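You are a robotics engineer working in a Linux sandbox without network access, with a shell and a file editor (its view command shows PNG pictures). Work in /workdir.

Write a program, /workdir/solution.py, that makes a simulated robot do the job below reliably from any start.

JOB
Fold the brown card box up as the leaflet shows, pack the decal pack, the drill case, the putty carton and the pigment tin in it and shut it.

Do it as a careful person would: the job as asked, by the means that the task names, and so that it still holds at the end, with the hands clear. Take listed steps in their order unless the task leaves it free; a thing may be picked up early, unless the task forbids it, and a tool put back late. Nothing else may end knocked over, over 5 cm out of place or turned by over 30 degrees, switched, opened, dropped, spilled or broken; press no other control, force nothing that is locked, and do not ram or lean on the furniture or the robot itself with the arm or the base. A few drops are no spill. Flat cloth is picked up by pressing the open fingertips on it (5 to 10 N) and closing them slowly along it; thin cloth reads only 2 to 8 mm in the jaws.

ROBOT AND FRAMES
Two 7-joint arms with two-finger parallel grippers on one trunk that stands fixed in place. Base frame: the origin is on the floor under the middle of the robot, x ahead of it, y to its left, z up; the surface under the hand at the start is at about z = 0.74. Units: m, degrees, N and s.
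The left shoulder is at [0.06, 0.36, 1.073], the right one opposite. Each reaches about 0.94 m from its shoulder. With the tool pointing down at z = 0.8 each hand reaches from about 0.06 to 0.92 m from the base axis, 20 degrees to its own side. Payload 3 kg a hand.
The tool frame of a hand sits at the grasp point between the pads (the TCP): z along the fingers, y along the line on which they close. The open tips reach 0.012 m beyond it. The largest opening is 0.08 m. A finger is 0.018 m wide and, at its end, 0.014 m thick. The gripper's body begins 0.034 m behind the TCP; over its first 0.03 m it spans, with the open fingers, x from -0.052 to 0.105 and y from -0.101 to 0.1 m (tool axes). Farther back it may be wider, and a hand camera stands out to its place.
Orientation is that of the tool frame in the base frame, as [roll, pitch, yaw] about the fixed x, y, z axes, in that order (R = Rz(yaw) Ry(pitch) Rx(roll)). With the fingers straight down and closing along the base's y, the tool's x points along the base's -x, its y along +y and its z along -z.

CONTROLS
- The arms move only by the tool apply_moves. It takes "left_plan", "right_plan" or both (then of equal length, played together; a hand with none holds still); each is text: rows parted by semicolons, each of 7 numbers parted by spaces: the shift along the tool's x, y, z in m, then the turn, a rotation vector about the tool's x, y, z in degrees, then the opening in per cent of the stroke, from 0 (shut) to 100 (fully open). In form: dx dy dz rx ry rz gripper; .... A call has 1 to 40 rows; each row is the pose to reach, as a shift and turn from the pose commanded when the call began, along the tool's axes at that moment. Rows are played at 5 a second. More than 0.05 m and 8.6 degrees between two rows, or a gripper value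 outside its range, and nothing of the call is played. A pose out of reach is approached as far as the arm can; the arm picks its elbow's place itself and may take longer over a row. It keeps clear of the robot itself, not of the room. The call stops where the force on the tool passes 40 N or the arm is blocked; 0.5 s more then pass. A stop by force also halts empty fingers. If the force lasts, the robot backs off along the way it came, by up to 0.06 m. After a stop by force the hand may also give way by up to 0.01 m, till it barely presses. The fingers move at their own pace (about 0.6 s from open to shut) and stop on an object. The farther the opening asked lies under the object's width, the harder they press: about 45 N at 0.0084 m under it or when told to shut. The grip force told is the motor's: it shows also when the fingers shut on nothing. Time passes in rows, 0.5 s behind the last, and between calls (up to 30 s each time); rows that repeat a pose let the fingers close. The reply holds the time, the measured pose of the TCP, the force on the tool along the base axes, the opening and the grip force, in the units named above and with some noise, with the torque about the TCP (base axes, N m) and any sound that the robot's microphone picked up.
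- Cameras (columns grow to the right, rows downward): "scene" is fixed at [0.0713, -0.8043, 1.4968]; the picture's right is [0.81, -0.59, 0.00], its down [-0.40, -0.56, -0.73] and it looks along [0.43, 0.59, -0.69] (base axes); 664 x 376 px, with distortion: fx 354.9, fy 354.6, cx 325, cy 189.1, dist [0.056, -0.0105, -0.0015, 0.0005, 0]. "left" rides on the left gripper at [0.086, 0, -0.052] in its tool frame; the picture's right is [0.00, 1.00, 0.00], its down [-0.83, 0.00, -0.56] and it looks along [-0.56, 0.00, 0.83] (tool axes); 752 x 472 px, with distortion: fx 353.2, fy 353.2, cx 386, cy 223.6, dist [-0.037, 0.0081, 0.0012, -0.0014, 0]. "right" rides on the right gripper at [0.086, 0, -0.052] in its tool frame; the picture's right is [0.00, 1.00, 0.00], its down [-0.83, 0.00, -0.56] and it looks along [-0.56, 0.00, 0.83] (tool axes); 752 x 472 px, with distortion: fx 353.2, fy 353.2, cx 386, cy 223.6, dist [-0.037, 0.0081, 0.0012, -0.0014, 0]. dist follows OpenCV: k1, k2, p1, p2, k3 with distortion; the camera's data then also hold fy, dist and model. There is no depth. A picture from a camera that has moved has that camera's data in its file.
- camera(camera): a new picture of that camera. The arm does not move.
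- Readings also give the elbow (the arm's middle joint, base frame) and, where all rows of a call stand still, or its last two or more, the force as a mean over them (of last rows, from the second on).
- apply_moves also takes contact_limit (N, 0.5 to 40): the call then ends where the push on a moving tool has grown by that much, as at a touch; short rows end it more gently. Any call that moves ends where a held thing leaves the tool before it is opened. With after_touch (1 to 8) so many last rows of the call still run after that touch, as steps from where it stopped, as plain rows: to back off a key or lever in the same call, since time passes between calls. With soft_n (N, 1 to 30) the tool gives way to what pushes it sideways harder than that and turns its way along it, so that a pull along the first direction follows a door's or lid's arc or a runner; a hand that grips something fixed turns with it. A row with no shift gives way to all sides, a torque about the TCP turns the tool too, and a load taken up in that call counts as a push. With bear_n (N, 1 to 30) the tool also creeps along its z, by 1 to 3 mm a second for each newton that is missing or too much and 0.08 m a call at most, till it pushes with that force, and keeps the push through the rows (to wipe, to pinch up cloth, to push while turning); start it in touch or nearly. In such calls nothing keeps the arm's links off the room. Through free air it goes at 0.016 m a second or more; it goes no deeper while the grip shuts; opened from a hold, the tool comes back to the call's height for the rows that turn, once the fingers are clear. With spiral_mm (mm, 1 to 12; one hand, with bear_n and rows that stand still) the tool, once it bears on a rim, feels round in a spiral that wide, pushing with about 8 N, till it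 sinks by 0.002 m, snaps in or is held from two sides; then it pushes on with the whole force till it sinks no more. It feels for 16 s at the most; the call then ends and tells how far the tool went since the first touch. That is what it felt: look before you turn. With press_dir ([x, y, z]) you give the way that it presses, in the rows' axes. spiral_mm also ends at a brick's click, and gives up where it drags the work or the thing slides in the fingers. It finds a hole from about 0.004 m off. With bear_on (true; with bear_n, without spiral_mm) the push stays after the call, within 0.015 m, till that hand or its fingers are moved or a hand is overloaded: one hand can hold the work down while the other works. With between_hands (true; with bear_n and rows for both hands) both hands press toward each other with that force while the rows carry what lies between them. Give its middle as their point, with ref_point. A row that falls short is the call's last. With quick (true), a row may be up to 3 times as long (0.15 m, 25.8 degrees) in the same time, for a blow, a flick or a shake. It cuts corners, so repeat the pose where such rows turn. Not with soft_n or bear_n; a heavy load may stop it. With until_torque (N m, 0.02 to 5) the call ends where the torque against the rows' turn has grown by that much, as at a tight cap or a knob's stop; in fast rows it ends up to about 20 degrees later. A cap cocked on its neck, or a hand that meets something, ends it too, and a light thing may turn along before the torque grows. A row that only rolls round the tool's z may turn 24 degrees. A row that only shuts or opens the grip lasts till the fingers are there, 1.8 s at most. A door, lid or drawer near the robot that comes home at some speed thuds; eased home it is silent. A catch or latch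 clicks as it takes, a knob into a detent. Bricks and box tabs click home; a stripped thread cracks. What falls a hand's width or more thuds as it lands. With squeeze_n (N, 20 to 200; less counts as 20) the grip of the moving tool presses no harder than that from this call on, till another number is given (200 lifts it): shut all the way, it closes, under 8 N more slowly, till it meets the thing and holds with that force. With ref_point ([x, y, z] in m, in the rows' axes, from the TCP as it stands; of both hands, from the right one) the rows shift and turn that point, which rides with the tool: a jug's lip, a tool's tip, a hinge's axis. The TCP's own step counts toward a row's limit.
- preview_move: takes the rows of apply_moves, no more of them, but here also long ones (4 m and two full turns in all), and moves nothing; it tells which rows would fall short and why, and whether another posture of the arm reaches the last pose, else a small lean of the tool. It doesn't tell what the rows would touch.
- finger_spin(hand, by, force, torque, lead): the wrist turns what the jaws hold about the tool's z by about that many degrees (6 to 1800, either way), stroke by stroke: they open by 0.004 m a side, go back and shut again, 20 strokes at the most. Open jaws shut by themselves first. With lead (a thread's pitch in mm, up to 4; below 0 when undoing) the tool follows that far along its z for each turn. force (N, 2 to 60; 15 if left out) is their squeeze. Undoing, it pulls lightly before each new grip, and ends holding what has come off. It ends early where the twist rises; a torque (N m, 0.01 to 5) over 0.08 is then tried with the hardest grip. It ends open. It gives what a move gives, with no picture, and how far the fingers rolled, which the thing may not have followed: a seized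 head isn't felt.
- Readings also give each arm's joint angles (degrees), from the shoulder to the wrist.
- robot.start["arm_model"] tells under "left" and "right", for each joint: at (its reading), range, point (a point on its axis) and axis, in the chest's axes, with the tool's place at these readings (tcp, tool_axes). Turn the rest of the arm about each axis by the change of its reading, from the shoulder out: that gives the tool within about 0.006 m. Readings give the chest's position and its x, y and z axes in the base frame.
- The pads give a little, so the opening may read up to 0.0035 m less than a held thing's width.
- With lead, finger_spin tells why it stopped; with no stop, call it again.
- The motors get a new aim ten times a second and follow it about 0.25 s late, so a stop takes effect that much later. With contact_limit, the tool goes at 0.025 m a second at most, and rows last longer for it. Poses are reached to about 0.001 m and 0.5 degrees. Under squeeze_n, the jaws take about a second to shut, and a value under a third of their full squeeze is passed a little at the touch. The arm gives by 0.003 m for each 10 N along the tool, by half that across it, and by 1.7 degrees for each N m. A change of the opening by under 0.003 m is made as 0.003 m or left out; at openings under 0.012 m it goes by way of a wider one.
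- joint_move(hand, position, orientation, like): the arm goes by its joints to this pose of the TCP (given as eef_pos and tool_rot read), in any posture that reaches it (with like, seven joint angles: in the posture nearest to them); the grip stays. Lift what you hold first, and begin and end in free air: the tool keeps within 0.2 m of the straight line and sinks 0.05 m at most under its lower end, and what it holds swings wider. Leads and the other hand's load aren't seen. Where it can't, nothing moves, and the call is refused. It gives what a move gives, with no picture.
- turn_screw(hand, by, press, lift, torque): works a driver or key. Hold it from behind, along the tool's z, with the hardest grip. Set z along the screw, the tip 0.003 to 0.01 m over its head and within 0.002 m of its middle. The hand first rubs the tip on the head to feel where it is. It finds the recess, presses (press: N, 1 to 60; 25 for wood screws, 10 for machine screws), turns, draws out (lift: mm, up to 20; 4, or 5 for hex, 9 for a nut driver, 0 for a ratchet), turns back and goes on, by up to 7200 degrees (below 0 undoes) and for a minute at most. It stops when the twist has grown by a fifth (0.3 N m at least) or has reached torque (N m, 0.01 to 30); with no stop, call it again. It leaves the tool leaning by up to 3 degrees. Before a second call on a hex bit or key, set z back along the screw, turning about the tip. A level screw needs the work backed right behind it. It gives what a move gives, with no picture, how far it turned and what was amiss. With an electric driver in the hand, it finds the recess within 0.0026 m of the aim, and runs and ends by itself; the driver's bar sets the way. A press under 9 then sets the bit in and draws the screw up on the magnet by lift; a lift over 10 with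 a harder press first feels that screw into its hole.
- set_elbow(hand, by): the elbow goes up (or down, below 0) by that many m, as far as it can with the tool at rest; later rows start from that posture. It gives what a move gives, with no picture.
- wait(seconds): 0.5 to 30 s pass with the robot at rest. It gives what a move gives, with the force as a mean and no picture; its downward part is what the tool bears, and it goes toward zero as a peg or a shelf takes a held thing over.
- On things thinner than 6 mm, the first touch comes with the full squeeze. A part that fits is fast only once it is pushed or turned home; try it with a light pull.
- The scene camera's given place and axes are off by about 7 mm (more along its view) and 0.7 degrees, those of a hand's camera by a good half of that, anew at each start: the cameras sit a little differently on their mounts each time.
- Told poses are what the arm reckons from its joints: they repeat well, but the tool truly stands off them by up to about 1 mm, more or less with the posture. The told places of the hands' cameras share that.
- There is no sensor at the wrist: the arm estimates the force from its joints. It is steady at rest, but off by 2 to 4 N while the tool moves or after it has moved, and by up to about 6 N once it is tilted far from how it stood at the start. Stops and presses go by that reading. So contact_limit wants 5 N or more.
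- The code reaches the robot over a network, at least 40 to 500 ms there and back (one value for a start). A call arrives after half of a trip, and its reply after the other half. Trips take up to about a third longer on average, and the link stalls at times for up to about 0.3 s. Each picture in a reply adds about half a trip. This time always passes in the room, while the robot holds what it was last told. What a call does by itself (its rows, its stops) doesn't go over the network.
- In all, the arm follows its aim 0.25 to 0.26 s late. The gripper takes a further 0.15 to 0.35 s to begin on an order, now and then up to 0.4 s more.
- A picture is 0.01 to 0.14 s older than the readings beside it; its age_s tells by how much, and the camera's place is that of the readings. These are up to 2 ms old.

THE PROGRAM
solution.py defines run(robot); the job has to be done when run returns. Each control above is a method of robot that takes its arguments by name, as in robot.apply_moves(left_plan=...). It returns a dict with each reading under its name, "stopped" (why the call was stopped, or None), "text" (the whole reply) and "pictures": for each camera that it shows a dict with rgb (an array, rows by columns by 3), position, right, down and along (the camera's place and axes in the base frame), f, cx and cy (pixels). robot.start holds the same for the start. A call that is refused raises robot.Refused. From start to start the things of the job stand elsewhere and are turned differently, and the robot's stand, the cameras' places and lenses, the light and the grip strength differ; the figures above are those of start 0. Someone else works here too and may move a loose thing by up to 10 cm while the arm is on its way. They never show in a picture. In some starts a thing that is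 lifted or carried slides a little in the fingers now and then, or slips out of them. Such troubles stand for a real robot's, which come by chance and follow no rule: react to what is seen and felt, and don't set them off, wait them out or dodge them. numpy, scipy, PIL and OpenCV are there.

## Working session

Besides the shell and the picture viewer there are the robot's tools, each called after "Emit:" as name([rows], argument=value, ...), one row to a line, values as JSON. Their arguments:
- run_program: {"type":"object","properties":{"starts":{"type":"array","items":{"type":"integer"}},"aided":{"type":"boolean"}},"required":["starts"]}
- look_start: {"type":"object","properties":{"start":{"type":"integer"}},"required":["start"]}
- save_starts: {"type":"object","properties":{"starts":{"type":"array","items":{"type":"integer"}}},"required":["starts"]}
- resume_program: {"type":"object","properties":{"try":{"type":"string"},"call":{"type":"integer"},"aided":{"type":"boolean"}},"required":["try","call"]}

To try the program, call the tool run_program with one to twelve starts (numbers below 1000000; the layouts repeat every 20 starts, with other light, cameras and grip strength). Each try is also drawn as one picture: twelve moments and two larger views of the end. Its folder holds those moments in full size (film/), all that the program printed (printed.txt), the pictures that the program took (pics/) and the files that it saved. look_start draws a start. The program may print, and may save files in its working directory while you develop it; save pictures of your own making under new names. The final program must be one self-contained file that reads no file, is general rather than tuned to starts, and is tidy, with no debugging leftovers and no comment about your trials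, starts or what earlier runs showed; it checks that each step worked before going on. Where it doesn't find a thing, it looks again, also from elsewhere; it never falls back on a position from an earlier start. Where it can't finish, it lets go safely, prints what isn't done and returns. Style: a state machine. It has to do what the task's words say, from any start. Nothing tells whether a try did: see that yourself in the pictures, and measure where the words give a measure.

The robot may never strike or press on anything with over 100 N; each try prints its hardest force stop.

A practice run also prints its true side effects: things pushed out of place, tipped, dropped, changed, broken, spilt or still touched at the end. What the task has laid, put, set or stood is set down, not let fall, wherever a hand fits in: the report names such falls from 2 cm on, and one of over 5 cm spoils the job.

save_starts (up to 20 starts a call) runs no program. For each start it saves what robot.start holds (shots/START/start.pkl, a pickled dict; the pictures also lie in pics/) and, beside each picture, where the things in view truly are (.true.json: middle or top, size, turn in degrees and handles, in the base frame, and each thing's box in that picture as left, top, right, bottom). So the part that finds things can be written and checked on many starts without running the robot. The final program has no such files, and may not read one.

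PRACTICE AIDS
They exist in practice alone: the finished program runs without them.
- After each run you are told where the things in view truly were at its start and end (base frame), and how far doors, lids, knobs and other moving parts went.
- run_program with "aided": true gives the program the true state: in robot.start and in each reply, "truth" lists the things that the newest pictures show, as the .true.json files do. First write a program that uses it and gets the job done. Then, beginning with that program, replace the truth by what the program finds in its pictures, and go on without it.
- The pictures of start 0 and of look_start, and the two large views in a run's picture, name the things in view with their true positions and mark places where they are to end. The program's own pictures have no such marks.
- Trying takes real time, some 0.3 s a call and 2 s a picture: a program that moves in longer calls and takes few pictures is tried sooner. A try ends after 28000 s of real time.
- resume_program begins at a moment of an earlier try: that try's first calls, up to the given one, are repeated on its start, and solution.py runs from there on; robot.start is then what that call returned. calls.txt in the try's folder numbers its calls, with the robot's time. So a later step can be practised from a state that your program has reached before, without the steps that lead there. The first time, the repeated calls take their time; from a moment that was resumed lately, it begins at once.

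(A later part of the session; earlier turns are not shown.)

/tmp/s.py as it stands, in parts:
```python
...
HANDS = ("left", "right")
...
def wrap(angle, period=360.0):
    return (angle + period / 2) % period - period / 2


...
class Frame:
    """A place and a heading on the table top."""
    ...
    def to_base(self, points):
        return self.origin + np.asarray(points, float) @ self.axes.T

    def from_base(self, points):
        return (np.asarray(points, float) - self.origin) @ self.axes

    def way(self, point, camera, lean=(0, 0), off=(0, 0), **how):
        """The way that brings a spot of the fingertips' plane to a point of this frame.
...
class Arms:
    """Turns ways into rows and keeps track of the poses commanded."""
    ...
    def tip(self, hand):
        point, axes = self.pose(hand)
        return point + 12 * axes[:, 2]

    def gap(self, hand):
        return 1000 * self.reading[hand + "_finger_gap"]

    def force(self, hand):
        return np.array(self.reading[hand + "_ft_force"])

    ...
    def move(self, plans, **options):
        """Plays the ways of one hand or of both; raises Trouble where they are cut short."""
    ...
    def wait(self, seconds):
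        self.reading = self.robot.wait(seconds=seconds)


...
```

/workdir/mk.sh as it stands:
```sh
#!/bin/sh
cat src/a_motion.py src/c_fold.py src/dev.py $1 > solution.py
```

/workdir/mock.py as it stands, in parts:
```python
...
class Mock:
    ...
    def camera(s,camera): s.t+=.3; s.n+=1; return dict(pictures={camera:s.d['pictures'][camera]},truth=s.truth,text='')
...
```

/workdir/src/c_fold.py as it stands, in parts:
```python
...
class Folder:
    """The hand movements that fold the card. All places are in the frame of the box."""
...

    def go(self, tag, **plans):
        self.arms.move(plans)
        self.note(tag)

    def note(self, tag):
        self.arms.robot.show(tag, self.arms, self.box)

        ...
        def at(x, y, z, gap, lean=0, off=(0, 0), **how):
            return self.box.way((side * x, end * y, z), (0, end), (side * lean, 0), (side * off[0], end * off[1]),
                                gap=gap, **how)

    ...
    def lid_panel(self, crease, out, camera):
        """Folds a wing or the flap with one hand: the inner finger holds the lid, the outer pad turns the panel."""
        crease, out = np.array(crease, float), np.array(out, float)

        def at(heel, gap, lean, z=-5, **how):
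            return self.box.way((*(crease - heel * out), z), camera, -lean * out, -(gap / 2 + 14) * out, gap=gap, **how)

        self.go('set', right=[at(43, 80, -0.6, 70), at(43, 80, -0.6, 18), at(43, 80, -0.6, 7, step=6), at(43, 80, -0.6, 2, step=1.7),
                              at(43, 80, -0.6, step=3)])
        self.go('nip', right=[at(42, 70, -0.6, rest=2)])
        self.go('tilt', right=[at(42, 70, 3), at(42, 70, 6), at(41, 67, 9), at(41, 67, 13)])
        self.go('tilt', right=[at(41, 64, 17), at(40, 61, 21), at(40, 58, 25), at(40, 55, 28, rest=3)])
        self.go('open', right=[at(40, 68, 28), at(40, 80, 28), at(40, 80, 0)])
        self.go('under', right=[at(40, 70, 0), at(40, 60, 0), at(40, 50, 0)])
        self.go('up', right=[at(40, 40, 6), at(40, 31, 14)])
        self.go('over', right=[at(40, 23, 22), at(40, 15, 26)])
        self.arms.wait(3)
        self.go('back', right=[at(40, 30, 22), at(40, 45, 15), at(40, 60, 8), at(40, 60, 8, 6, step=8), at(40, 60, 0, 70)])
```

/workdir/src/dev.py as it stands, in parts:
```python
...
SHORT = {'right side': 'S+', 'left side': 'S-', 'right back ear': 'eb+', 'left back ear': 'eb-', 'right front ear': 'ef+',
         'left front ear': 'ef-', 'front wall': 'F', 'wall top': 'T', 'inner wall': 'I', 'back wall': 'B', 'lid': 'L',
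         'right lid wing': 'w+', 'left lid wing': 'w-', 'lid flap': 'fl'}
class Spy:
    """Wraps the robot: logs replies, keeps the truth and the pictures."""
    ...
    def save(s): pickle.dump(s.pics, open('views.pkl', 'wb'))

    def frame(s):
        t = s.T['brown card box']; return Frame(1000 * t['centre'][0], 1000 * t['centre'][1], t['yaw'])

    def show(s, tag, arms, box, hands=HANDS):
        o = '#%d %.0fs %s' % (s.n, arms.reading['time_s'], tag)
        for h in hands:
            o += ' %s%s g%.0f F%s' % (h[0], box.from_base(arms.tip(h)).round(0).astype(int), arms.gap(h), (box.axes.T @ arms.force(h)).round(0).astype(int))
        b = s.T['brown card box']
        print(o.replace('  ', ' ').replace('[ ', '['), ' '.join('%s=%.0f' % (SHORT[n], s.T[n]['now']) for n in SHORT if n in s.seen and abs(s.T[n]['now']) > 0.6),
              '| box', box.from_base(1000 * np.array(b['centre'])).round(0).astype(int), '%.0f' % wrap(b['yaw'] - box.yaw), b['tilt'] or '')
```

```bash
cd /workdir && python3 - <<'E'
s=open('src/dev.py').read()
i=s.index("    def show(")
s=s[:i]+'''    def show(s, tag, arms, box, hands=HANDS):
        o = '#%d %.0fs %s' % (s.n, arms.reading['time_s'], tag)
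        last = s.__dict__.setdefault('last', {})
        for h in hands:
            now = np.r_[arms.tip(h), arms.gap(h), arms.force(h) / 2]
            if h not in last or np.abs(now - last[h]).max() > 1.6:
                last[h] = now
                o += ' %s%s g%.0f F%s' % (h[0], box.from_base(arms.tip(h)).round(0).astype(int), arms.gap(h), (box.axes.T @ arms.force(h)).round(0).astype(int))
        for n in SHORT:
            if n in s.seen and abs(s.T[n]['now'] - last.get(n, 0)) > 0.9:
                last[n] = s.T[n]['now']; o += ' %s=%.0f' % (SHORT[n], last[n])
        if 'brown card box' in s.T:
            b = s.T['brown card box']
            o += ' | box %s %.1f %s' % (box.from_base(1000 * np.array(b['centre'])).round(0).astype(int), wrap(b['yaw'] - box.yaw), b['tilt'] or '')
        if 'lid' in s.seen: o += ' lid %s' % box.from_base(1000 * np.array(s.T['lid']['centre'])).round(0).astype(int)
        print(o.replace('   ', ' ').replace('  ', ' ').replace('[ ', '['))
'''
open('src/dev.py','w').write(s)
s=open('src/c_fold.py').read()
i=s.index("        self.go('nip'")
s=s[:i]+'''        self.go('nip', right=[at(42, 70, -0.6, rest=2)])
        self.go('tilt', right=[at(42, 70, 3), at(42, 70, 6), at(41, 67, 9), at(41, 67, 13, rest=8)])
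        self.go('open', right=[at(41, 78, 13, rest=1)])
        self.go('down', right=[at(41, 78, 0)])
        self.go('nip', right=[at(41, 67, 0, rest=2)])
        self.go('tilt', right=[at(41, 64, 5), at(41, 64, 10)])
        self.go('tilt', right=[at(41, 61, 15), at(41, 58, 20)])
        self.go('tilt', right=[at(41, 55, 24), at(41, 52, 28, rest=5)])
        self.go('open', right=[at(41, 64, 28), at(41, 74, 28)])
        self.go('down', right=[at(41, 74, 0)])
        self.go('under', right=[at(41, 62, 0), at(41, 50, 0)])
        self.go('up', right=[at(41, 40, 6), at(41, 31, 14)])
        self.go('over', right=[at(41, 23, 22), at(41, 15, 26)])
        self.arms.wait(3)
        self.go('back', right=[at(40, 30, 22), at(40, 45, 15), at(40, 60, 8), at(40, 60, 8, 6, step=8), at(40, 60, 0, 70)])
'''
open('src/c_fold.py','w').write(s)
E
cat > e12.py <<'E'
def run(robot):
    spy=Spy(robot); arms=Arms(spy); f=Folder(arms); go=f.go
    try:
        spy.camera(camera='right'); f.box=spy.frame(); f.note('start')
        for side in (1,):
            f.lid_panel((side*87,215),(side,0),(0,1)); spy.camera(camera='right'); f.box=spy.frame()
        f.note('end')
    except Trouble as e: print(e); f.note('trouble'); spy.camera(camera='right')
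    spy.save()
E
./mk.sh e12.py; tail -15 runs/039_start13/calls.txt | cut -c1-100
```

```text
53 145.0 s apply_moves
54 147.5 s apply_moves
55 147.7 s camera
56 148.0 s camera
57 149.6 s apply_moves
58 152.1 s apply_moves
59 152.3 s camera
60 155.4 s apply_moves
61 156.7 s apply_moves
62 158.2 s apply_moves
63 160.3 s apply_moves
64 162.2 s apply_moves
65 163.5 s apply_moves
66 164.7 s apply_moves
67 164.8 s camera
```

Emit:
resume_program(try="runs/039_start13", call=58, aided=true)

```text
start 13: the program ran to its end; ended at 175 s after 15 calls; force stops 1, the hardest at 40 N; side effects: swap box lid is still touched; swap box right dust is still touched; picture: runs/040_start13/film.png
truly, at the start (base frame, m): brown card box middle [0.528, -0.108, 0.741], turned -176.0 degrees; decal pack middle [0.511, 0.215, 0.756], turned -90.0 degrees; brown card box inside top [0.528, -0.11, 0.743], turned -176.0 degrees; drill case middle [0.451, 0.171, 0.756], turned -81.0 degrees; putty carton middle [0.58, 0.21, 0.757], turned -83.0 degrees; pigment tin middle [0.391, 0.232, 0.757], turned -86.0 degrees; supplies board middle [0.488, 0.204, 0.744], turned -86.0 degrees; brown card box left side middle [0.646, -0.099, 0.741], turned to -0.0 degrees (shut 90.0, open 0.0); box leaflet middle [0.838, -0.03, 0.873], turned -86.0 degrees; brown card box left back ear middle [0.653, -0.196, 0.741], turned to 0.0 degrees (shut 90.0, open 0.0); brown card box back wall middle [0.536, -0.206, 0.741], turned to -0.0 degrees (shut 90.0, open 0.0); brown card box left front ear middle [0.638, -0.001, 0.741], turned to -0.0 degrees (shut 90.0, open 0.0); brown card box left lid wing middle [0.65, -0.293, 0.741], turned to 0.0 degrees (shut 90.0, open 0.0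); brown card box inner wall middle [0.516, 0.049, 0.741], turned to -0.0 degrees (shut 90.0, open 0.0); brown card box front wall middle [0.52, -0.01, 0.741], turned to -0.0 degrees (shut 90.0, open 0.0); brown card box lid middle [0.543, -0.299, 0.741], turned to 0.0 degrees (shut 90.0, open 0.0)
truly, at the end (base frame, m): brown card box middle [0.562, -0.104, 0.742], turned -172.0 degrees; brown card box inside top [0.562, -0.105, 0.743], turned -172.0 degrees; putty carton middle [0.58, 0.21, 0.757], turned -83.0 degrees; brown card box right lid wing middle [0.482, -0.311, 0.744], turned to 8.5 degrees (shut 90.0, open 0.0); brown card box wall top middle [0.553, -0.036, 0.795], turned to 81.4 degrees (shut 90.0, open 0.0); brown card box lid middle [0.587, -0.293, 0.741], turned to 0.0 degrees (shut 90.0, open 0.0); brown card box front wall middle [0.552, -0.032, 0.768], turned to 89.5 degrees (shut 90.0, open 0.0); brown card box lid flap middle [0.599, -0.381, 0.742], turned to 0.5 degrees (shut 90.0, open 0.0); brown card box inner wall middle [0.553, -0.039, 0.769], turned to 97.8 degrees (shut 90.0, open 0.0); brown card box right front ear middle [0.49, -0.044, 0.769], turned to 89.6 degrees (shut 90.0, open 0.0); brown card box right back ear middle [0.509, -0.178, 0.769], turned to 92.5 degrees (shut 90.0, open 0.0); brown card box back wall middle [0.575, -0.201, 0.742], turned to -0.0 degrees (shut 90.0, open 0.0); brown card box right side middle [0.471, -0.116, 0.768], turned to 88.8 degrees (shut 90.0, open 0.0); brown card box left side middle [0.653, -0.091, 0.768], turned to 88.8 degrees (shut 90.0, open 0.0); supplies board middle [0.488, 0.204, 0.744], turned -86.0 degrees; brown card box left lid wing middle [0.694, -0.282, 0.742], turned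 to 0.3 degrees (shut 90.0, open 0.0)
truly, parts that move: brown card box left side turns from 90 (shut) to 0 (open) degrees: -0 at the start, -0 to 88.8 on the way, 88.8 at the end; brown card box left back ear turns from 90 (shut) to 0 (open) degrees: 0 at the start, 0 to 94.2 on the way, 94.1 at the end; brown card box back wall turns from 90 (shut) to 0 (open) degrees: -0 at the start, -0.3 to -0 on the way, -0 at the end; brown card box left front ear turns from 90 (shut) to 0 (open) degrees: -0 at the start, -0 to 89.6 on the way, 89.6 at the end; brown card box left lid wing turns from 90 (shut) to 0 (open) degrees: 0 at the start, 0 to 0.3 on the way, 0.3 at the end; brown card box inner wall turns from 90 (shut) to 0 (open) degrees: -0 at the start, -0 to 97.8 on the way, 97.8 at the end; brown card box front wall turns from 90 (shut) to 0 (open) degrees: -0 at the start, -0 to 89.5 on the way, 89.5 at the end; brown card box lid turns from 90 (shut) to 0 (open) degrees: 0 at the start, 0 to 0.2 on the way, 0 at the end
#1 152s start l[-1 -149 131] g80 F[0 3 0] r[40 217 90] g80 F[-2 0 2] S-=89 eb+=93 eb-=94 ef+=90 ef-=90 F=90 T=81 I=98 | box [0 0 2] 0.0 lid [0 191 1]
#2 155s set r[97 215 2] g79 F[6 1 20] S+=89 | box [0 0 2] 0.0 lid [0 191 1]
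#3 157s nip r[93 215 2] g72 F[5 1 21] | box [-1 -1 2] 0.0 lid [-2 191 1]
#4 160s tilt r[90 215 11] g70 F[2 0 18] w+=23 | box [-3 -1 2] 0.0 lid [-3 191 1]
#5 161s open r[95 215 12] g78 F[0 0 16] w+=7 | box [-3 -1 2] 0.0 lid [-4 191 1]
#6 162s down r[96 215 2] g78 F[-4 0 17] | box [-4 -1 2] 0.0 lid [-4 191 1]
#7 164s nip r[92 215 2] g70 F[-1 1 18] w+=8 | box [-4 0 2] 0.0 lid [-5 191 1]
#8 165s tilt r[90 215 9] g68 F[1 0 18] w+=25 | box [-5 0 2] 0.0 lid [-5 191 1]
#9 166s tilt r[86 216 15] g58 F[3 1 17] w+=32 | box [-10 0 2] 1.0 lid [-13 190 1]
#10 169s tilt r[80 215 20] g51 F[2 0 15] w+=12 | box [-10 -1 2] 1.0 lid [-13 190 1]
#11 170s open r[88 215 24] g72 F[-2 -1 16] | box [-12 -1 2] 1.0 lid [-14 190 1]
#12 172s down r[93 215 2] g74 F[-4 -1 15] | box [-13 0 2] 1.0 lid [-16 191 1]
#13 173s under r[85 215 2] g51 F[5 1 20] w+=14 | box [-15 -1 2] 1.0 lid [-19 191 1]
   >> 14 ['stopped in row 2 (right hand): the force on the tool passed its limit at 40 N (the readings are from after the stop); the commanded pose is now the measured one']
a move ended early: stopped in row 2 (right hand): the force on the tool passed its limit at 40 N (the readings are from after the stop); the commanded pose is now the measured one
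#14 175s trouble r[77 216 7] g31 F[-2 1 0] w+=8 | box [-30 -3 2] 3.0 lid [-38 188 1]
```

```bash
cd /workdir && python3 - <<'E'
s=open('src/c_fold.py').read()
s=s.replace("""    def go(self, tag, **plans):
        self.arms.move(plans)""","""    def go(self, tag, left=None, right=None, **options):
        self.arms.move({hand: ways for hand, ways in (("left", left), ("right", right)) if ways}, **options)""")
i=s.index("        def at(heel, gap, lean")
s=s[:i]+'''        def at(heel, gap, lean, z=-7, shut=False, **how):
            return self.box.way((*(crease - heel * out), z), camera, -lean * out, -(gap / 2 + 14) * out,
                                gap=0 if shut else gap, **how)

        self.go('set', right=[at(43, 80, -0.4, 70), at(43, 80, -0.4, 18), at(43, 80, -0.4, 7, step=6), at(43, 80, -0.4, 2, step=1.7),
                              at(43, 80, -0.4, step=3)])
        self.go('nip', right=[at(43, 73, -0.4, shut=True, rest=3)], squeeze_n=20)
        self.go('tilt', right=[at(43, 73, 3, shut=True), at(43, 73, 6, shut=True), at(43, 72, 9, shut=True), at(43, 71, 13, shut=True)])
        self.go('tilt', right=[at(43, 69, 17, shut=True), at(43, 67, 21, shut=True)])
        self.go('tilt', right=[at(43, 64, 25, shut=True), at(43, 61, 29, shut=True, rest=8)])
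        self.go('open', right=[at(43, 76, 28, rest=1)], squeeze_n=200)
        self.go('down', right=[at(43, 76, 0)])
        self.go('under', right=[at(41, 62, 0), at(41, 50, 0)])
        self.go('up', right=[at(41, 40, 6), at(41, 31, 14)])
        self.go('over', right=[at(41, 23, 22), at(41, 15, 26)])
        self.arms.wait(3)
        self.go('back', right=[at(40, 30, 22), at(40, 45, 15), at(40, 60, 8), at(40, 60, 8, 6, step=8), at(40, 60, 0, 70)])
'''
open('src/c_fold.py','w').write(s)
E
./mk.sh e12.py
```

```text
(no output)
```

Emit:
resume_program(try="runs/039_start13", call=58, aided=true)

```text
start 13: the program ran to its end; ended at 157 s after 4 calls; force stops 1, the hardest at 40 N; side effects: swap box lid is still touched; picture: runs/041_start13/film.png
truly, at the start (base frame, m): brown card box middle [0.528, -0.108, 0.741], turned -176.0 degrees; decal pack middle [0.511, 0.215, 0.756], turned -90.0 degrees; brown card box inside top [0.528, -0.11, 0.743], turned -176.0 degrees; drill case middle [0.451, 0.171, 0.756], turned -81.0 degrees; putty carton middle [0.58, 0.21, 0.757], turned -83.0 degrees; pigment tin middle [0.391, 0.232, 0.757], turned -86.0 degrees; supplies board middle [0.488, 0.204, 0.744], turned -86.0 degrees; brown card box left side middle [0.646, -0.099, 0.741], turned to -0.0 degrees (shut 90.0, open 0.0); box leaflet middle [0.838, -0.03, 0.873], turned -86.0 degrees; brown card box left back ear middle [0.653, -0.196, 0.741], turned to 0.0 degrees (shut 90.0, open 0.0); brown card box back wall middle [0.536, -0.206, 0.741], turned to -0.0 degrees (shut 90.0, open 0.0); brown card box left front ear middle [0.638, -0.001, 0.741], turned to -0.0 degrees (shut 90.0, open 0.0); brown card box left lid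 wing middle [0.65, -0.293, 0.741], turned to 0.0 degrees (shut 90.0, open 0.0); brown card box inner wall middle [0.516, 0.049, 0.741], turned to -0.0 degrees (shut 90.0, open 0.0); brown card box front wall middle [0.52, -0.01, 0.741], turned to -0.0 degrees (shut 90.0, open 0.0); brown card box lid middle [0.543, -0.299, 0.741], turned to 0.0 degrees (shut 90.0, open 0.0)
truly, at the end (base frame, m): brown card box middle [0.533, -0.109, 0.742], turned -176.0 degrees; brown card box inside top [0.533, -0.111, 0.743], turned -176.0 degrees; putty carton middle [0.58, 0.21, 0.757], turned -83.0 degrees; pigment tin middle [0.391, 0.232, 0.757], turned -86.0 degrees; brown card box right lid wing middle [0.44, -0.311, 0.742], turned to 0.3 degrees (shut 90.0, open 0.0); brown card box lid middle [0.547, -0.3, 0.741], turned to 0.0 degrees (shut 90.0, open 0.0); brown card box lid flap middle [0.553, -0.388, 0.742], turned to 0.3 degrees (shut 90.0, open 0.0); brown card box wall top middle [0.528, -0.041, 0.795], turned to 81.4 degrees (shut 90.0, open 0.0); brown card box front wall middle [0.528, -0.038, 0.768], turned to 89.5 degrees (shut 90.0, open 0.0); brown card box inner wall middle [0.528, -0.045, 0.769], turned to 97.8 degrees (shut 90.0, open 0.0); brown card box back wall middle [0.54, -0.207, 0.742], turned to -0.0 degrees (shut 90.0, open 0.0); brown card box right front ear middle [0.466, -0.046, 0.769], turned to 89.6 degrees (shut 90.0, open 0.0); brown card box right back ear middle [0.475, -0.18, 0.769], turned to 92.6 degrees (shut 90.0, open 0.0); brown card box left lid wing middle [0.654, -0.295, 0.742], turned to 0.3 degrees (shut 90.0, open 0.0); brown card box right side middle [0.441, -0.116, 0.768], turned to 88.8 degrees (shut 90.0, open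 0.0); brown card box left side middle [0.625, -0.103, 0.768], turned to 88.8 degrees (shut 90.0, open 0.0)
truly, parts that move: brown card box left side turns from 90 (shut) to 0 (open) degrees: -0 at the start, -0 to 88.8 on the way, 88.8 at the end; brown card box left back ear turns from 90 (shut) to 0 (open) degrees: 0 at the start, 0 to 94.2 on the way, 94.2 at the end; brown card box back wall turns from 90 (shut) to 0 (open) degrees: -0 at the start, -0.1 to -0 on the way, -0 at the end; brown card box left front ear turns from 90 (shut) to 0 (open) degrees: -0 at the start, -0 to 89.6 on the way, 89.6 at the end; brown card box left lid wing turns from 90 (shut) to 0 (open) degrees: 0 at the start, 0 to 0.3 on the way, 0.3 at the end; brown card box inner wall turns from 90 (shut) to 0 (open) degrees: -0 at the start, -0 to 97.8 on the way, 97.8 at the end; brown card box front wall turns from 90 (shut) to 0 (open) degrees: -0 at the start, -0 to 89.5 on the way, 89.5 at the end; brown card box lid turns from 90 (shut) to 0 (open) degrees: 0 at the start, 0 to 0.1 on the way, 0 at the end
#1 152s start l[-1 -149 131] g80 F[0 3 0] r[40 217 90] g80 F[-2 0 2] S-=89 eb+=93 eb-=94 ef+=90 ef-=90 F=90 T=81 I=98 | box [0 0 2] 0.0 lid [0 191 1]
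#2 155s set r[97 215 2] g79 F[7 1 25] S+=89 | box [0 0 2] 0.0 lid [0 191 1]
   >> 3 ['stopped in row 3 (right hand): the force on the tool passed its limit at 40 N (the readings are from after the stop); the commanded pose is now the measured one']
a move ended early: stopped in row 3 (right hand): the force on the tool passed its limit at 40 N (the readings are from after the stop); the commanded pose is now the measured one
#3 157s trouble r[93 215 2] g73 F[-3 -2 1] | box [-2 -1 2] 0.0 lid [-3 191 1]
```

```bash
cd /workdir && python3 - <<'E'
s=open('src/c_fold.py').read()
s=s.replace("z=-7, shut","z=-5.5, shut")
s=s.replace("""        self.go('nip', right=[at(43, 73, -0.4, shut=True, rest=3)], squeeze_n=20)
""","""        self.go('nip', right=[at(43, 71, -0.4, rest=2)])
        self.go('nip', right=[at(43, 71, 1, shut=True, rest=2)], squeeze_n=20)
""")
open('src/c_fold.py','w').write(s)
s=open('src/dev.py').read()
s=s.replace("""' %s%s g%.0f F%s' % (h[0], box.from_base(arms.tip(h)).round(0).astype(int), arms.gap(h),""","""' %s%s g%.0f/%.0f F%s' % (h[0], box.from_base(arms.tip(h)).round(0).astype(int), arms.gap(h), arms.reading[h + '_finger_force'],""")
open('src/dev.py','w').write(s)
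E
./mk.sh e12.py
```

```text
(no output)
```

Emit:
resume_program(try="runs/039_start13", call=58, aided=true)

```text
start 13: the program ran to its end; ended at 176 s after 15 calls; force stops 0; side effects: none; picture: runs/042_start13/film.png
truly, at the start (base frame, m): brown card box middle [0.528, -0.108, 0.741], turned -176.0 degrees; decal pack middle [0.511, 0.215, 0.756], turned -90.0 degrees; brown card box inside top [0.528, -0.11, 0.743], turned -176.0 degrees; drill case middle [0.451, 0.171, 0.756], turned -81.0 degrees; putty carton middle [0.58, 0.21, 0.757], turned -83.0 degrees; pigment tin middle [0.391, 0.232, 0.757], turned -86.0 degrees; supplies board middle [0.488, 0.204, 0.744], turned -86.0 degrees; brown card box left side middle [0.646, -0.099, 0.741], turned to -0.0 degrees (shut 90.0, open 0.0); box leaflet middle [0.838, -0.03, 0.873], turned -86.0 degrees; brown card box left back ear middle [0.653, -0.196, 0.741], turned to 0.0 degrees (shut 90.0, open 0.0); brown card box back wall middle [0.536, -0.206, 0.741], turned to -0.0 degrees (shut 90.0, open 0.0); brown card box left front ear middle [0.638, -0.001, 0.741], turned to -0.0 degrees (shut 90.0, open 0.0); brown card box left lid wing middle [0.65, -0.293, 0.741], turned to 0.0 degrees (shut 90.0, open 0.0); brown card box inner wall middle [0.516, 0.049, 0.741], turned to -0.0 degrees (shut 90.0, open 0.0); brown card box front wall middle [0.52, -0.01, 0.741], turned to -0.0 degrees (shut 90.0, open 0.0); brown card box lid middle [0.543, -0.299, 0.741], turned to 0.0 degrees (shut 90.0, open 0.0)
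truly, at the end (base frame, m): brown card box middle [0.566, -0.109, 0.742], turned -176.0 degrees; brown card box inside top [0.566, -0.11, 0.743], turned -176.0 degrees; putty carton middle [0.58, 0.21, 0.757], turned -83.0 degrees; brown card box right lid wing middle [0.474, -0.31, 0.746], turned to 14.4 degrees (shut 90.0, open 0.0); brown card box wall top middle [0.561, -0.04, 0.795], turned to 81.4 degrees (shut 90.0, open 0.0); brown card box front wall middle [0.56, -0.037, 0.768], turned to 89.5 degrees (shut 90.0, open 0.0); brown card box right front ear middle [0.498, -0.045, 0.769], turned to 89.6 degrees (shut 90.0, open 0.0); brown card box inner wall middle [0.561, -0.044, 0.769], turned to 97.8 degrees (shut 90.0, open 0.0); brown card box lid middle [0.58, -0.299, 0.742], turned to -0.0 degrees (shut 90.0, open 0.0); brown card box lid flap middle [0.587, -0.388, 0.742], turned to 0.9 degrees (shut 90.0, open 0.0); brown card box right back ear middle [0.508, -0.18, 0.769], turned to 92.5 degrees (shut 90.0, open 0.0); brown card box back wall middle [0.573, -0.207, 0.742], turned to -0.0 degrees (shut 90.0, open 0.0); brown card box right side middle [0.474, -0.115, 0.768], turned to 88.8 degrees (shut 90.0, open 0.0); supplies board middle [0.488, 0.204, 0.744], turned -86.0 degrees; brown card box left side middle [0.658, -0.102, 0.768], turned to 88.8 degrees (shut 90.0, open 0.0); brown card box left back ear middle [0.633, -0.17, 0.769], turned to 94.0 degrees (shut 90.0, open 0.0)
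truly, parts that move: brown card box left side turns from 90 (shut) to 0 (open) degrees: -0 at the start, -0 to 88.8 on the way, 88.8 at the end; brown card box left back ear turns from 90 (shut) to 0 (open) degrees: 0 at the start, 0 to 94.2 on the way, 94 at the end; brown card box back wall turns from 90 (shut) to 0 (open) degrees: -0 at the start, -0.2 to -0 on the way, -0 at the end; brown card box left front ear turns from 90 (shut) to 0 (open) degrees: -0 at the start, -0 to 89.6 on the way, 89.6 at the end; brown card box left lid wing turns from 90 (shut) to 0 (open) degrees: 0 at the start, 0 to 0.3 on the way, 0.3 at the end; brown card box inner wall turns from 90 (shut) to 0 (open) degrees: -0 at the start, -0 to 97.8 on the way, 97.8 at the end; brown card box front wall turns from 90 (shut) to 0 (open) degrees: -0 at the start, -0 to 89.5 on the way, 89.5 at the end; brown card box lid turns from 90 (shut) to 0 (open) degrees: 0 at the start, 0 to 0.1 on the way, -0 at the end
#1 152s start l[-1 -149 131] g80/0 F[0 3 0] r[40 217 90] g80/0 F[-2 0 2] S-=89 eb+=93 eb-=94 ef+=90 ef-=90 F=90 T=81 I=98 | box [0 0 2] 0.0 lid [0 191 1]
#2 155s set r[97 216 2] g79/0 F[6 0 21] S+=89 | box [0 0 2] 0.0 lid [0 191 1]
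#3 157s nip r[91 215 2] g73/8 F[0 1 21] | box [-3 -1 2] 0.0 lid [-4 191 1]
#4 158s nip r[92 215 3] g69/15 F[2 0 19] w+=3 | box [-3 -1 2] 0.0 lid [-4 190 1]
#5 160s tilt r[92 215 12] g62/16 F[6 0 18] w+=23 | box [-4 -1 2] 0.0 lid [-5 191 1]
#6 161s tilt r[88 215 18] g56/14 F[6 1 20] w+=36 | box [-8 0 2] 0.0 lid [-9 191 1]
#7 164s tilt r[83 215 16] g0/24 F[-3 1 0] w+=12 | box [-9 -1 2] 1.0 lid [-11 190 2]
#8 165s open r[89 215 24] g74/0 F[3 0 18] | box [-19 -3 2] 2.0 lid [-25 189 1]
#9 166s down r[93 215 2] g76/0 F[-1 -1 17] | box [-23 -1 2] 2.0 lid [-29 189 1]
#10 168s under r[80 215 2] g50/1 F[-3 -1 17] | box [-23 -1 2] 2.0 lid [-29 189 1]
#11 169s up r[73 215 10] g36/13 F[5 1 24] w+=27 | box [-29 -2 2] 2.0 lid [-37 189 1]
#12 170s over r[65 215 15] g34/28 F[10 -1 36] w+=39 | box [-37 -1 2] 2.0 lid [-43 189 1]
#14 176s back r[91 216 70] g60/0 F[-2 0 0] w+=14 | box [-35 1 2] 0.0 lid [-36 192 2]
#15 176s end | box [0 0 2] 0.0 lid [-1 191 2]
```

```bash
cd /workdir && python3 - <<'E'
s=open('src/c_fold.py').read()
i=s.index("        def at(heel, gap, lean")
s=s[:i]+'''        def at(gap, lean, z=-5.5, heel=43, **how):
            return self.box.way((*(crease - heel * out), z), camera, -lean * out, -(gap / 2 + 14) * out, gap=gap, **how)

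        self.go('set', right=[at(80, -0.4, 70), at(80, -0.4, 18), at(80, -0.4, 7, step=6), at(80, -0.4, 2, step=1.7),
                              at(80, -0.4, step=3)])
        self.go('nip', right=[at(70, -0.4, rest=2)])
        self.go('tilt', right=[at(70, 3), at(70, 6), at(67, 9), at(67, 12), at(64, 15), at(64, 18, rest=6)])
        self.go('down', right=[at(76, 18, rest=1), at(76, 9), at(76, -0.4)])
        self.go('nip', right=[at(67, -0.4, rest=2)])
        self.go('tilt', right=[at(67, 4), at(64, 8), at(61, 12), at(61, 15)])
        self.go('tilt', right=[at(58, 18), at(55, 21), at(55, 24), at(52, 27), at(52, 29, rest=4)])
        self.go('down', right=[at(63, 28), at(74, 28), at(74, 0)])
        self.go('under', right=[at(62, 0), at(50, 0)])
        self.go('up', right=[at(40, 6), at(31, 14)])
        self.go('over', right=[at(23, 22), at(15, 26)])
        self.arms.wait(3)
        self.go('back', right=[at(30, 22), at(45, 15), at(60, 8), at(60, 8, 6, step=8), at(60, 0, 70)])
'''
open('src/c_fold.py','w').write(s)
E
./mk.sh e12.py
```

```text
(no output)
```

Emit:
resume_program(try="runs/039_start13", call=58, aided=true)

```text
start 13: the program ran to its end; ended at 157 s after 4 calls; force stops 1, the hardest at 40 N; side effects: swap box lid is still touched; picture: runs/043_start13/film.png
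truly, at the start (base frame, m): brown card box middle [0.528, -0.108, 0.741], turned -176.0 degrees; decal pack middle [0.511, 0.215, 0.756], turned -90.0 degrees; brown card box inside top [0.528, -0.11, 0.743], turned -176.0 degrees; drill case middle [0.451, 0.171, 0.756], turned -81.0 degrees; putty carton middle [0.58, 0.21, 0.757], turned -83.0 degrees; pigment tin middle [0.391, 0.232, 0.757], turned -86.0 degrees; supplies board middle [0.488, 0.204, 0.744], turned -86.0 degrees; brown card box left side middle [0.646, -0.099, 0.741], turned to -0.0 degrees (shut 90.0, open 0.0); box leaflet middle [0.838, -0.03, 0.873], turned -86.0 degrees; brown card box left back ear middle [0.653, -0.196, 0.741], turned to 0.0 degrees (shut 90.0, open 0.0); brown card box back wall middle [0.536, -0.206, 0.741], turned to -0.0 degrees (shut 90.0, open 0.0); brown card box left front ear middle [0.638, -0.001, 0.741], turned to -0.0 degrees (shut 90.0, open 0.0); brown card box left lid wing middle [0.65, -0.293, 0.741], turned to 0.0 degrees (shut 90.0, open 0.0); brown card box inner wall middle [0.516, 0.049, 0.741], turned to -0.0 degrees (shut 90.0, open 0.0); brown card box front wall middle [0.52, -0.01, 0.741], turned to -0.0 degrees (shut 90.0, open 0.0); brown card box lid middle [0.543, -0.299, 0.741], turned to 0.0 degrees (shut 90.0, open 0.0)
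truly, at the end (base frame, m): brown card box middle [0.535, -0.109, 0.742], turned -175.0 degrees; brown card box inside top [0.535, -0.11, 0.743], turned -175.0 degrees; putty carton middle [0.58, 0.21, 0.757], turned -83.0 degrees; pigment tin middle [0.391, 0.232, 0.757], turned -86.0 degrees; brown card box right lid wing middle [0.444, -0.311, 0.742], turned to 0.5 degrees (shut 90.0, open 0.0); brown card box lid middle [0.55, -0.299, 0.741], turned to 0.0 degrees (shut 90.0, open 0.0); brown card box lid flap middle [0.557, -0.388, 0.742], turned to 0.4 degrees (shut 90.0, open 0.0); brown card box wall top middle [0.53, -0.04, 0.795], turned to 81.4 degrees (shut 90.0, open 0.0); brown card box front wall middle [0.53, -0.037, 0.768], turned to 89.5 degrees (shut 90.0, open 0.0); brown card box inner wall middle [0.53, -0.044, 0.769], turned to 97.8 degrees (shut 90.0, open 0.0); brown card box right front ear middle [0.467, -0.046, 0.769], turned to 89.6 degrees (shut 90.0, open 0.0); brown card box back wall middle [0.543, -0.207, 0.741], turned to -0.0 degrees (shut 90.0, open 0.0); brown card box right back ear middle [0.478, -0.18, 0.769], turned to 92.6 degrees (shut 90.0, open 0.0); brown card box left lid wing middle [0.657, -0.294, 0.742], turned to 0.3 degrees (shut 90.0, open 0.0); brown card box right side middle [0.444, -0.116, 0.768], turned to 88.8 degrees (shut 90.0, open 0.0); brown card box left side middle [0.627, -0.102, 0.768], turned to 88.8 degrees (shut 90.0, open 0.0)
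truly, parts that move: brown card box left side turns from 90 (shut) to 0 (open) degrees: -0 at the start, -0 to 88.8 on the way, 88.8 at the end; brown card box left back ear turns from 90 (shut) to 0 (open) degrees: 0 at the start, 0 to 94.2 on the way, 94.2 at the end; brown card box back wall turns from 90 (shut) to 0 (open) degrees: -0 at the start, -0.1 to -0 on the way, -0 at the end; brown card box left front ear turns from 90 (shut) to 0 (open) degrees: -0 at the start, -0 to 89.6 on the way, 89.6 at the end; brown card box left lid wing turns from 90 (shut) to 0 (open) degrees: 0 at the start, 0 to 0.3 on the way, 0.3 at the end; brown card box inner wall turns from 90 (shut) to 0 (open) degrees: -0 at the start, -0 to 97.8 on the way, 97.8 at the end; brown card box front wall turns from 90 (shut) to 0 (open) degrees: -0 at the start, -0 to 89.5 on the way, 89.5 at the end; brown card box lid turns from 90 (shut) to 0 (open) degrees: 0 at the start, 0 to 0.1 on the way, 0 at the end
#1 152s start l[-1 -149 131] g80/0 F[0 3 0] r[40 217 90] g80/0 F[-2 0 2] S-=89 eb+=93 eb-=94 ef+=90 ef-=90 F=90 T=81 I=98 | box [0 0 2] 0.0 lid [0 191 1]
#2 155s set r[97 216 2] g79/0 F[6 0 21] S+=89 | box [0 0 2] 0.0 lid [0 191 1]
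   >> 3 ['stopped in row 3 (right hand): the force on the tool passed its limit at 40 N (the readings are from after the stop); the commanded pose is now the measured one']
a move ended early: stopped in row 3 (right hand): the force on the tool passed its limit at 40 N (the readings are from after the stop); the commanded pose is now the measured one
#3 157s trouble r[91 216 3] g70/0 F[-3 -1 0] | box [-4 -1 2] 0.0 lid [-6 191 2]
```

```bash
cd /workdir && python3 - <<'E'
s=open('src/c_fold.py').read()
i=s.index("        def at(gap, lean, z")
s=s[:i]+'''        def at(gap, lean, z=-5, heel=46, **how):
            return self.box.way((*(crease - heel * out), z), camera, -lean * out, -(gap / 2 + 14) * out, gap=gap, **how)

        self.go('set', right=[at(80, -3, 70, 42), at(80, -3, 20, 42), at(80, -3, 8, 42, step=6), at(80, -3, 4.3, 42, step=1.3),
                              at(80, -3, 4.3, 52, step=5)])
        self.box = Frame(*self.box.to_base((*(-3 * out), 0))[:2], self.box.yaw)
        self.go('press', right=[at(80, -1, 1, 49), at(80, 0, -5, 49, step=3)])
        self.go('nip', right=[at(75, 0, heel=47, rest=2)])
        self.go('tilt', right=[at(75, 3, heel=47), at(72, 6), at(72, 9), at(69, 12), at(69, 16, rest=6)])
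        self.go('down', right=[at(80, 16, rest=1), at(80, 9), at(80, 1)])
        self.go('nip', right=[at(72, 1, rest=2)])
        self.go('tilt', right=[at(72, 4), at(69, 8), at(66, 12), at(66, 15)])
        self.go('tilt', right=[at(63, 18), at(60, 21), at(57, 24), at(57, 27, rest=4)])
        self.go('down', right=[at(68, 27), at(78, 27), at(78, 2)])
        self.go('under', right=[at(66, 2), at(54, 2)])
        self.go('up', right=[at(44, 6), at(35, 14)])
        self.go('over', right=[at(27, 22), at(18, 25)])
        self.arms.wait(3)
        self.go('back', right=[at(32, 22), at(47, 15), at(62, 8), at(62, 8, 6, step=8), at(62, 0, 70)])
'''
open('src/c_fold.py','w').write(s)
E
./mk.sh e12.py
```

```text
(no output)
```

Emit:
resume_program(try="runs/039_start13", call=58, aided=true)

```text
start 13: the program ran to its end; ended at 165 s after 6 calls; force stops 1, the hardest at 40 N; side effects: swap box lid is still touched; picture: runs/044_start13/film.png
truly, at the start (base frame, m): brown card box middle [0.528, -0.108, 0.741], turned -176.0 degrees; decal pack middle [0.511, 0.215, 0.756], turned -90.0 degrees; brown card box inside top [0.528, -0.11, 0.743], turned -176.0 degrees; drill case middle [0.451, 0.171, 0.756], turned -81.0 degrees; putty carton middle [0.58, 0.21, 0.757], turned -83.0 degrees; pigment tin middle [0.391, 0.232, 0.757], turned -86.0 degrees; supplies board middle [0.488, 0.204, 0.744], turned -86.0 degrees; brown card box left side middle [0.646, -0.099, 0.741], turned to -0.0 degrees (shut 90.0, open 0.0); box leaflet middle [0.838, -0.03, 0.873], turned -86.0 degrees; brown card box left back ear middle [0.653, -0.196, 0.741], turned to 0.0 degrees (shut 90.0, open 0.0); brown card box back wall middle [0.536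, -0.206, 0.741], turned to -0.0 degrees (shut 90.0, open 0.0); brown card box left front ear middle [0.638, -0.001, 0.741], turned to -0.0 degrees (shut 90.0, open 0.0); brown card box left lid wing middle [0.65, -0.293, 0.741], turned to 0.0 degrees (shut 90.0, open 0.0); brown card box inner wall middle [0.516, 0.049, 0.741], turned to -0.0 degrees (shut 90.0, open 0.0); brown card box front wall middle [0.52, -0.01, 0.741], turned to -0.0 degrees (shut 90.0, open 0.0); brown card box lid middle [0.543, -0.299, 0.741], turned to 0.0 degrees (shut 90.0, open 0.0)
truly, at the end (base frame, m): brown card box middle [0.541, -0.109, 0.742], turned -175.0 degrees; brown card box inside top [0.541, -0.11, 0.743], turned -175.0 degrees; putty carton middle [0.58, 0.21, 0.757], turned -83.0 degrees; brown card box right lid wing middle [0.449, -0.311, 0.742], turned to 2.4 degrees (shut 90.0, open 0.0); brown card box lid middle [0.556, -0.299, 0.741], turned to 0.2 degrees (shut 90.0, open 0.0); brown card box lid flap middle [0.563, -0.388, 0.742], turned to 0.6 degrees (shut 90.0, open 0.0); brown card box wall top middle [0.535, -0.04, 0.795], turned to 81.4 degrees (shut 90.0, open 0.0); brown card box front wall middle [0.535, -0.037, 0.768], turned to 89.5 degrees (shut 90.0, open 0.0); brown card box inner wall middle [0.535, -0.044, 0.769], turned to 97.8 degrees (shut 90.0, open 0.0); brown card box right front ear middle [0.473, -0.045, 0.769], turned to 89.6 degrees (shut 90.0, open 0.0); brown card box right back ear middle [0.483, -0.18, 0.769], turned to 92.6 degrees (shut 90.0, open 0.0); brown card box back wall middle [0.548, -0.207, 0.742], turned to -0.2 degrees (shut 90.0, open 0.0); brown card box left lid wing middle [0.663, -0.294, 0.742], turned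 to 0.3 degrees (shut 90.0, open 0.0); brown card box right side middle [0.449, -0.116, 0.768], turned to 88.8 degrees (shut 90.0, open 0.0); brown card box left side middle [0.632, -0.101, 0.768], turned to 88.8 degrees (shut 90.0, open 0.0); brown card box left back ear middle [0.608, -0.17, 0.769], turned to 94.1 degrees (shut 90.0, open 0.0)
truly, parts that move: brown card box left side turns from 90 (shut) to 0 (open) degrees: -0 at the start, -0 to 88.8 on the way, 88.8 at the end; brown card box left back ear turns from 90 (shut) to 0 (open) degrees: 0 at the start, 0 to 94.2 on the way, 94.1 at the end; brown card box back wall turns from 90 (shut) to 0 (open) degrees: -0 at the start, -0.3 to -0 on the way, -0.2 at the end; brown card box left front ear turns from 90 (shut) to 0 (open) degrees: -0 at the start, -0 to 89.6 on the way, 89.6 at the end; brown card box left lid wing turns from 90 (shut) to 0 (open) degrees: 0 at the start, 0 to 0.3 on the way, 0.3 at the end; brown card box inner wall turns from 90 (shut) to 0 (open) degrees: -0 at the start, -0 to 97.8 on the way, 97.8 at the end; brown card box front wall turns from 90 (shut) to 0 (open) degrees: -0 at the start, -0 to 89.5 on the way, 89.5 at the end; brown card box lid turns from 90 (shut) to 0 (open) degrees: 0 at the start, 0 to 0.2 on the way, 0.2 at the end
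#1 152s start l[-1 -149 131] g80/0 F[0 3 0] r[40 217 90] g80/0 F[-2 0 2] S-=89 eb+=93 eb-=94 ef+=90 ef-=90 F=90 T=81 I=98 | box [0 0 2] 0.0 lid [0 191 1]
#2 155s set r[91 215 2] g80/1 F[2 0 8] S+=89 | box [0 -1 2] 0.0 lid [-1 191 2]
#3 156s press r[91 215 2] g80/0 F[5 -1 20] | box [1 -1 2] 0.0 lid [-1 191 1]
#4 163s nip | box [1 -1 2] 0.0 lid [-1 191 1]
   >> 5 ['stopped in row 5 (right hand): the force on the tool passed its limit at 40 N (the readings are from after the stop); the commanded pose is now the measured one']
a move ended early: stopped in row 5 (right hand): the force on the tool passed its limit at 40 N (the readings are from after the stop); the commanded pose is now the measured one
#5 164s trouble r[88 215 10] g73/0 F[-2 -2 1] w+=2 | box [-7 0 2] 1.0 lid [-9 190 1]
```

```bash
cd /workdir && python3 - <<'E'
s=open('src/c_fold.py').read()
i=s.index("        def at(gap, lean, z")
s=s[:i]+'''        def at(gap, lean, z=-2.5, heel=43, **how):
            return self.box.way((*(crease - heel * out), z), camera, -lean * out, -(gap / 2 + 14) * out, gap=gap, **how)

        self.go('set', right=[at(80, -0.8, 70), at(80, -0.8, 18), at(80, -0.8, 7, step=6), at(80, -0.8, 2, step=1.7),
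                              at(80, -0.8, step=3)])
        self.go('nip', right=[at(76, -0.8), at(71, -0.8), at(71, 0)])
        self.go('tilt', right=[at(71, 3), at(68, 6), at(68, 9), at(68, 12)])
        self.go('tilt', right=[at(65, 15), at(65, 18)]); self.arms.wait(1)
        self.go('down', right=[at(77, 18, rest=1), at(77, 9), at(77, 0)])
        self.go('nip', right=[at(72, 0), at(67, 0), at(67, 1)])
        self.go('tilt', right=[at(67, 4), at(64, 8), at(61, 12), at(61, 15)])
        self.go('tilt', right=[at(58, 18), at(55, 21), at(55, 24), at(52, 27), at(52, 29)]); self.arms.wait(1)
        self.go('down', right=[at(63, 28), at(74, 28), at(74, 1)])
        self.go('under', right=[at(62, 1), at(50, 1)])
        self.go('up', right=[at(40, 6), at(31, 14)])
        self.go('over', right=[at(23, 22), at(15, 26)])
        self.arms.wait(3)
        self.go('back', right=[at(30, 22), at(45, 15), at(60, 8), at(60, 8, 6, step=8), at(60, 0, 70)])
'''
open('src/c_fold.py','w').write(s)
E
./mk.sh e12.py
```

```text
(no output)
```

Emit:
resume_program(try="runs/039_start13", call=58, aided=true)

```text
start 13: the program ran to its end; ended at 181 s after 18 calls; force stops 0; side effects: none; picture: runs/045_start13/film.png
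truly, at the start (base frame, m): brown card box middle [0.528, -0.108, 0.741], turned -176.0 degrees; decal pack middle [0.511, 0.215, 0.756], turned -90.0 degrees; brown card box inside top [0.528, -0.11, 0.743], turned -176.0 degrees; drill case middle [0.451, 0.171, 0.756], turned -81.0 degrees; putty carton middle [0.58, 0.21, 0.757], turned -83.0 degrees; pigment tin middle [0.391, 0.232, 0.757], turned -86.0 degrees; supplies board middle [0.488, 0.204, 0.744], turned -86.0 degrees; brown card box left side middle [0.646, -0.099, 0.741], turned to -0.0 degrees (shut 90.0, open 0.0); box leaflet middle [0.838, -0.03, 0.873], turned -86.0 degrees; brown card box left back ear middle [0.653, -0.196, 0.741], turned to 0.0 degrees (shut 90.0, open 0.0); brown card box back wall middle [0.536, -0.206, 0.741], turned to -0.0 degrees (shut 90.0, open 0.0); brown card box left front ear middle [0.638, -0.001, 0.741], turned to -0.0 degrees (shut 90.0, open 0.0); brown card box left lid wing middle [0.65, -0.293, 0.741], turned to 0.0 degrees (shut 90.0, open 0.0); brown card box inner wall middle [0.516, 0.049, 0.741], turned to -0.0 degrees (shut 90.0, open 0.0); brown card box front wall middle [0.52, -0.01, 0.741], turned to -0.0 degrees (shut 90.0, open 0.0); brown card box lid middle [0.543, -0.299, 0.741], turned to 0.0 degrees (shut 90.0, open 0.0)
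truly, at the end (base frame, m): brown card box middle [0.57, -0.11, 0.741], turned -177.0 degrees; brown card box inside top [0.57, -0.112, 0.743], turned -177.0 degrees; putty carton middle [0.58, 0.21, 0.757], turned -83.0 degrees; brown card box right lid wing middle [0.476, -0.31, 0.748], turned to 18.1 degrees (shut 90.0, open 0.0); brown card box wall top middle [0.566, -0.042, 0.795], turned to 81.4 degrees (shut 90.0, open 0.0); brown card box right front ear middle [0.503, -0.045, 0.769], turned to 89.6 degrees (shut 90.0, open 0.0); brown card box front wall middle [0.565, -0.038, 0.768], turned to 89.5 degrees (shut 90.0, open 0.0); brown card box inner wall middle [0.566, -0.045, 0.769], turned to 97.8 degrees (shut 90.0, open 0.0); brown card box lid middle [0.581, -0.301, 0.741], turned to 0.0 degrees (shut 90.0, open 0.0); brown card box lid flap middle [0.587, -0.389, 0.742], turned to 0.4 degrees (shut 90.0, open 0.0); brown card box right back ear middle [0.511, -0.181, 0.769], turned to 92.5 degrees (shut 90.0, open 0.0); brown card box back wall middle [0.576, -0.208, 0.741], turned to -0.0 degrees (shut 90.0, open 0.0); brown card box right side middle [0.478, -0.115, 0.768], turned to 88.8 degrees (shut 90.0, open 0.0); supplies board middle [0.488, 0.204, 0.744], turned -86.0 degrees; brown card box left side middle [0.662, -0.104, 0.768], turned to 88.8 degrees (shut 90.0, open 0.0); brown card box left back ear middle [0.636, -0.172, 0.769], turned to 94.0 degrees (shut 90.0, open 0.0)
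truly, parts that move: brown card box left side turns from 90 (shut) to 0 (open) degrees: -0 at the start, -0 to 88.8 on the way, 88.8 at the end; brown card box left back ear turns from 90 (shut) to 0 (open) degrees: 0 at the start, 0 to 94.2 on the way, 94 at the end; brown card box back wall turns from 90 (shut) to 0 (open) degrees: -0 at the start, -0.1 to -0 on the way, -0 at the end; brown card box left front ear turns from 90 (shut) to 0 (open) degrees: -0 at the start, -0 to 89.6 on the way, 89.6 at the end; brown card box left lid wing turns from 90 (shut) to 0 (open) degrees: 0 at the start, 0 to 0.3 on the way, 0.3 at the end; brown card box inner wall turns from 90 (shut) to 0 (open) degrees: -0 at the start, -0 to 97.8 on the way, 97.8 at the end; brown card box front wall turns from 90 (shut) to 0 (open) degrees: -0 at the start, -0 to 89.5 on the way, 89.5 at the end; brown card box lid turns from 90 (shut) to 0 (open) degrees: 0 at the start, 0 to 0.1 on the way, 0 at the end
#1 152s start l[-1 -149 131] g80/0 F[0 3 0] r[40 217 90] g80/0 F[-2 0 2] S-=89 eb+=93 eb-=94 ef+=90 ef-=90 F=90 T=81 I=98 | box [0 0 2] 0.0 lid [0 191 1]
#2 155s set r[97 215 2] g79/0 F[4 -1 13] S+=89 | box [0 0 2] 0.0 lid [0 191 1]
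#3 156s nip r[93 215 3] g73/6 F[2 -3 12] w+=2 | box [-2 -1 2] 0.0 lid [-2 191 1]
#4 158s tilt r[89 215 12] g71/10 F[-1 -1 12] w+=23 | box [-4 -1 2] 0.0 lid [-4 191 1]
#5 159s tilt r[87 215 16] g66/5 F[2 1 12] w+=33 | box [-5 -1 2] 0.0 lid [-6 191 1]
#7 163s down r[94 215 2] g77/0 F[-2 0 13] w+=12 | box [-5 0 2] 0.0 lid [-6 191 1]
#8 164s nip r[91 215 3] g68/4 F[2 0 16] w+=13 | box [-6 0 2] 0.0 lid [-6 192 1]
#9 166s tilt r[86 215 13] g63/6 F[2 1 13] w+=38 | box [-8 1 2] 0.0 lid [-8 192 1]
#10 167s tilt r[79 216 21] g53/0 F[2 0 14] w+=18 | box [-13 -1 2] 1.0 lid [-18 190 1]
#12 171s down r[92 216 3] g74/1 F[-4 -2 13] | box [-15 0 2] 1.0 lid [-20 191 1]
#13 172s under r[83 215 3] g52/10 F[4 1 15] | box [-16 -1 2] 1.0 lid [-21 191 1]
#14 174s up r[72 215 10] g36/17 F[3 -2 21] w+=33 | box [-32 -2 2] 2.0 lid [-37 190 1]
#15 175s over l[0 -149 132] g80/0 F[2 0 0] r[63 216 16] g33/31 F[12 2 34] w+=47 | box [-41 1 2] 1.0 lid [-44 192 1]
#17 180s back r[87 216 70] g60/0 F[-2 0 1] w+=18 | box [-39 3 1] -1.0 lid [-37 194 1]
#18 180s end | box [0 0 1] 0.0 lid [-1 191 1]
```

```bash
cd /workdir && python3 - <<'E'
s=open('src/c_fold.py').read()
s=s.replace("""        def at(gap, lean, z=-2.5, heel=43, **how):
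            return self.box.way((*(crease - heel * out), z), camera, -lean * out, -(gap / 2 + 14) * out, gap=gap, **how)
""","""        def at(gap, lean, z=-2.5, heel=43, shut=False, **how):
            return self.box.way((*(crease - heel * out), z), camera, -lean * out, -(gap / 2 + 14) * out,
                                gap=0 if shut else gap, **how)
""")
s=s.replace("""        self.go('tilt', right=[at(67, 4), at(64, 8), at(61, 12), at(61, 15)])
        self.go('tilt', right=[at(58, 18), at(55, 21), at(55, 24), at(52, 27), at(52, 29)]); self.arms.wait(1)
        self.go('down', right=[at(63, 28), at(74, 28), at(74, 1)])
""","""        self.go('tilt', right=[at(g, l, z, shut=True) for g, l, z in ((68, 3, -4), (67, 6, -6), (66, 10, -7.5), (64, 15, -7.5))], squeeze_n=20)
        self.go('tilt', right=[at(g, l, -7.5, shut=True) for g, l in ((61, 19), (58, 22))])
        self.go('tilt', right=[at(g, l, -7.5, shut=True) for g, l in ((55, 26), (52, 30))])
        self.go('down', right=[at(63, 28), at(74, 28), at(74, 1)], squeeze_n=200)
""")
open('src/c_fold.py','w').write(s)
E
./mk.sh e12.py
```

```text
(no output)
```

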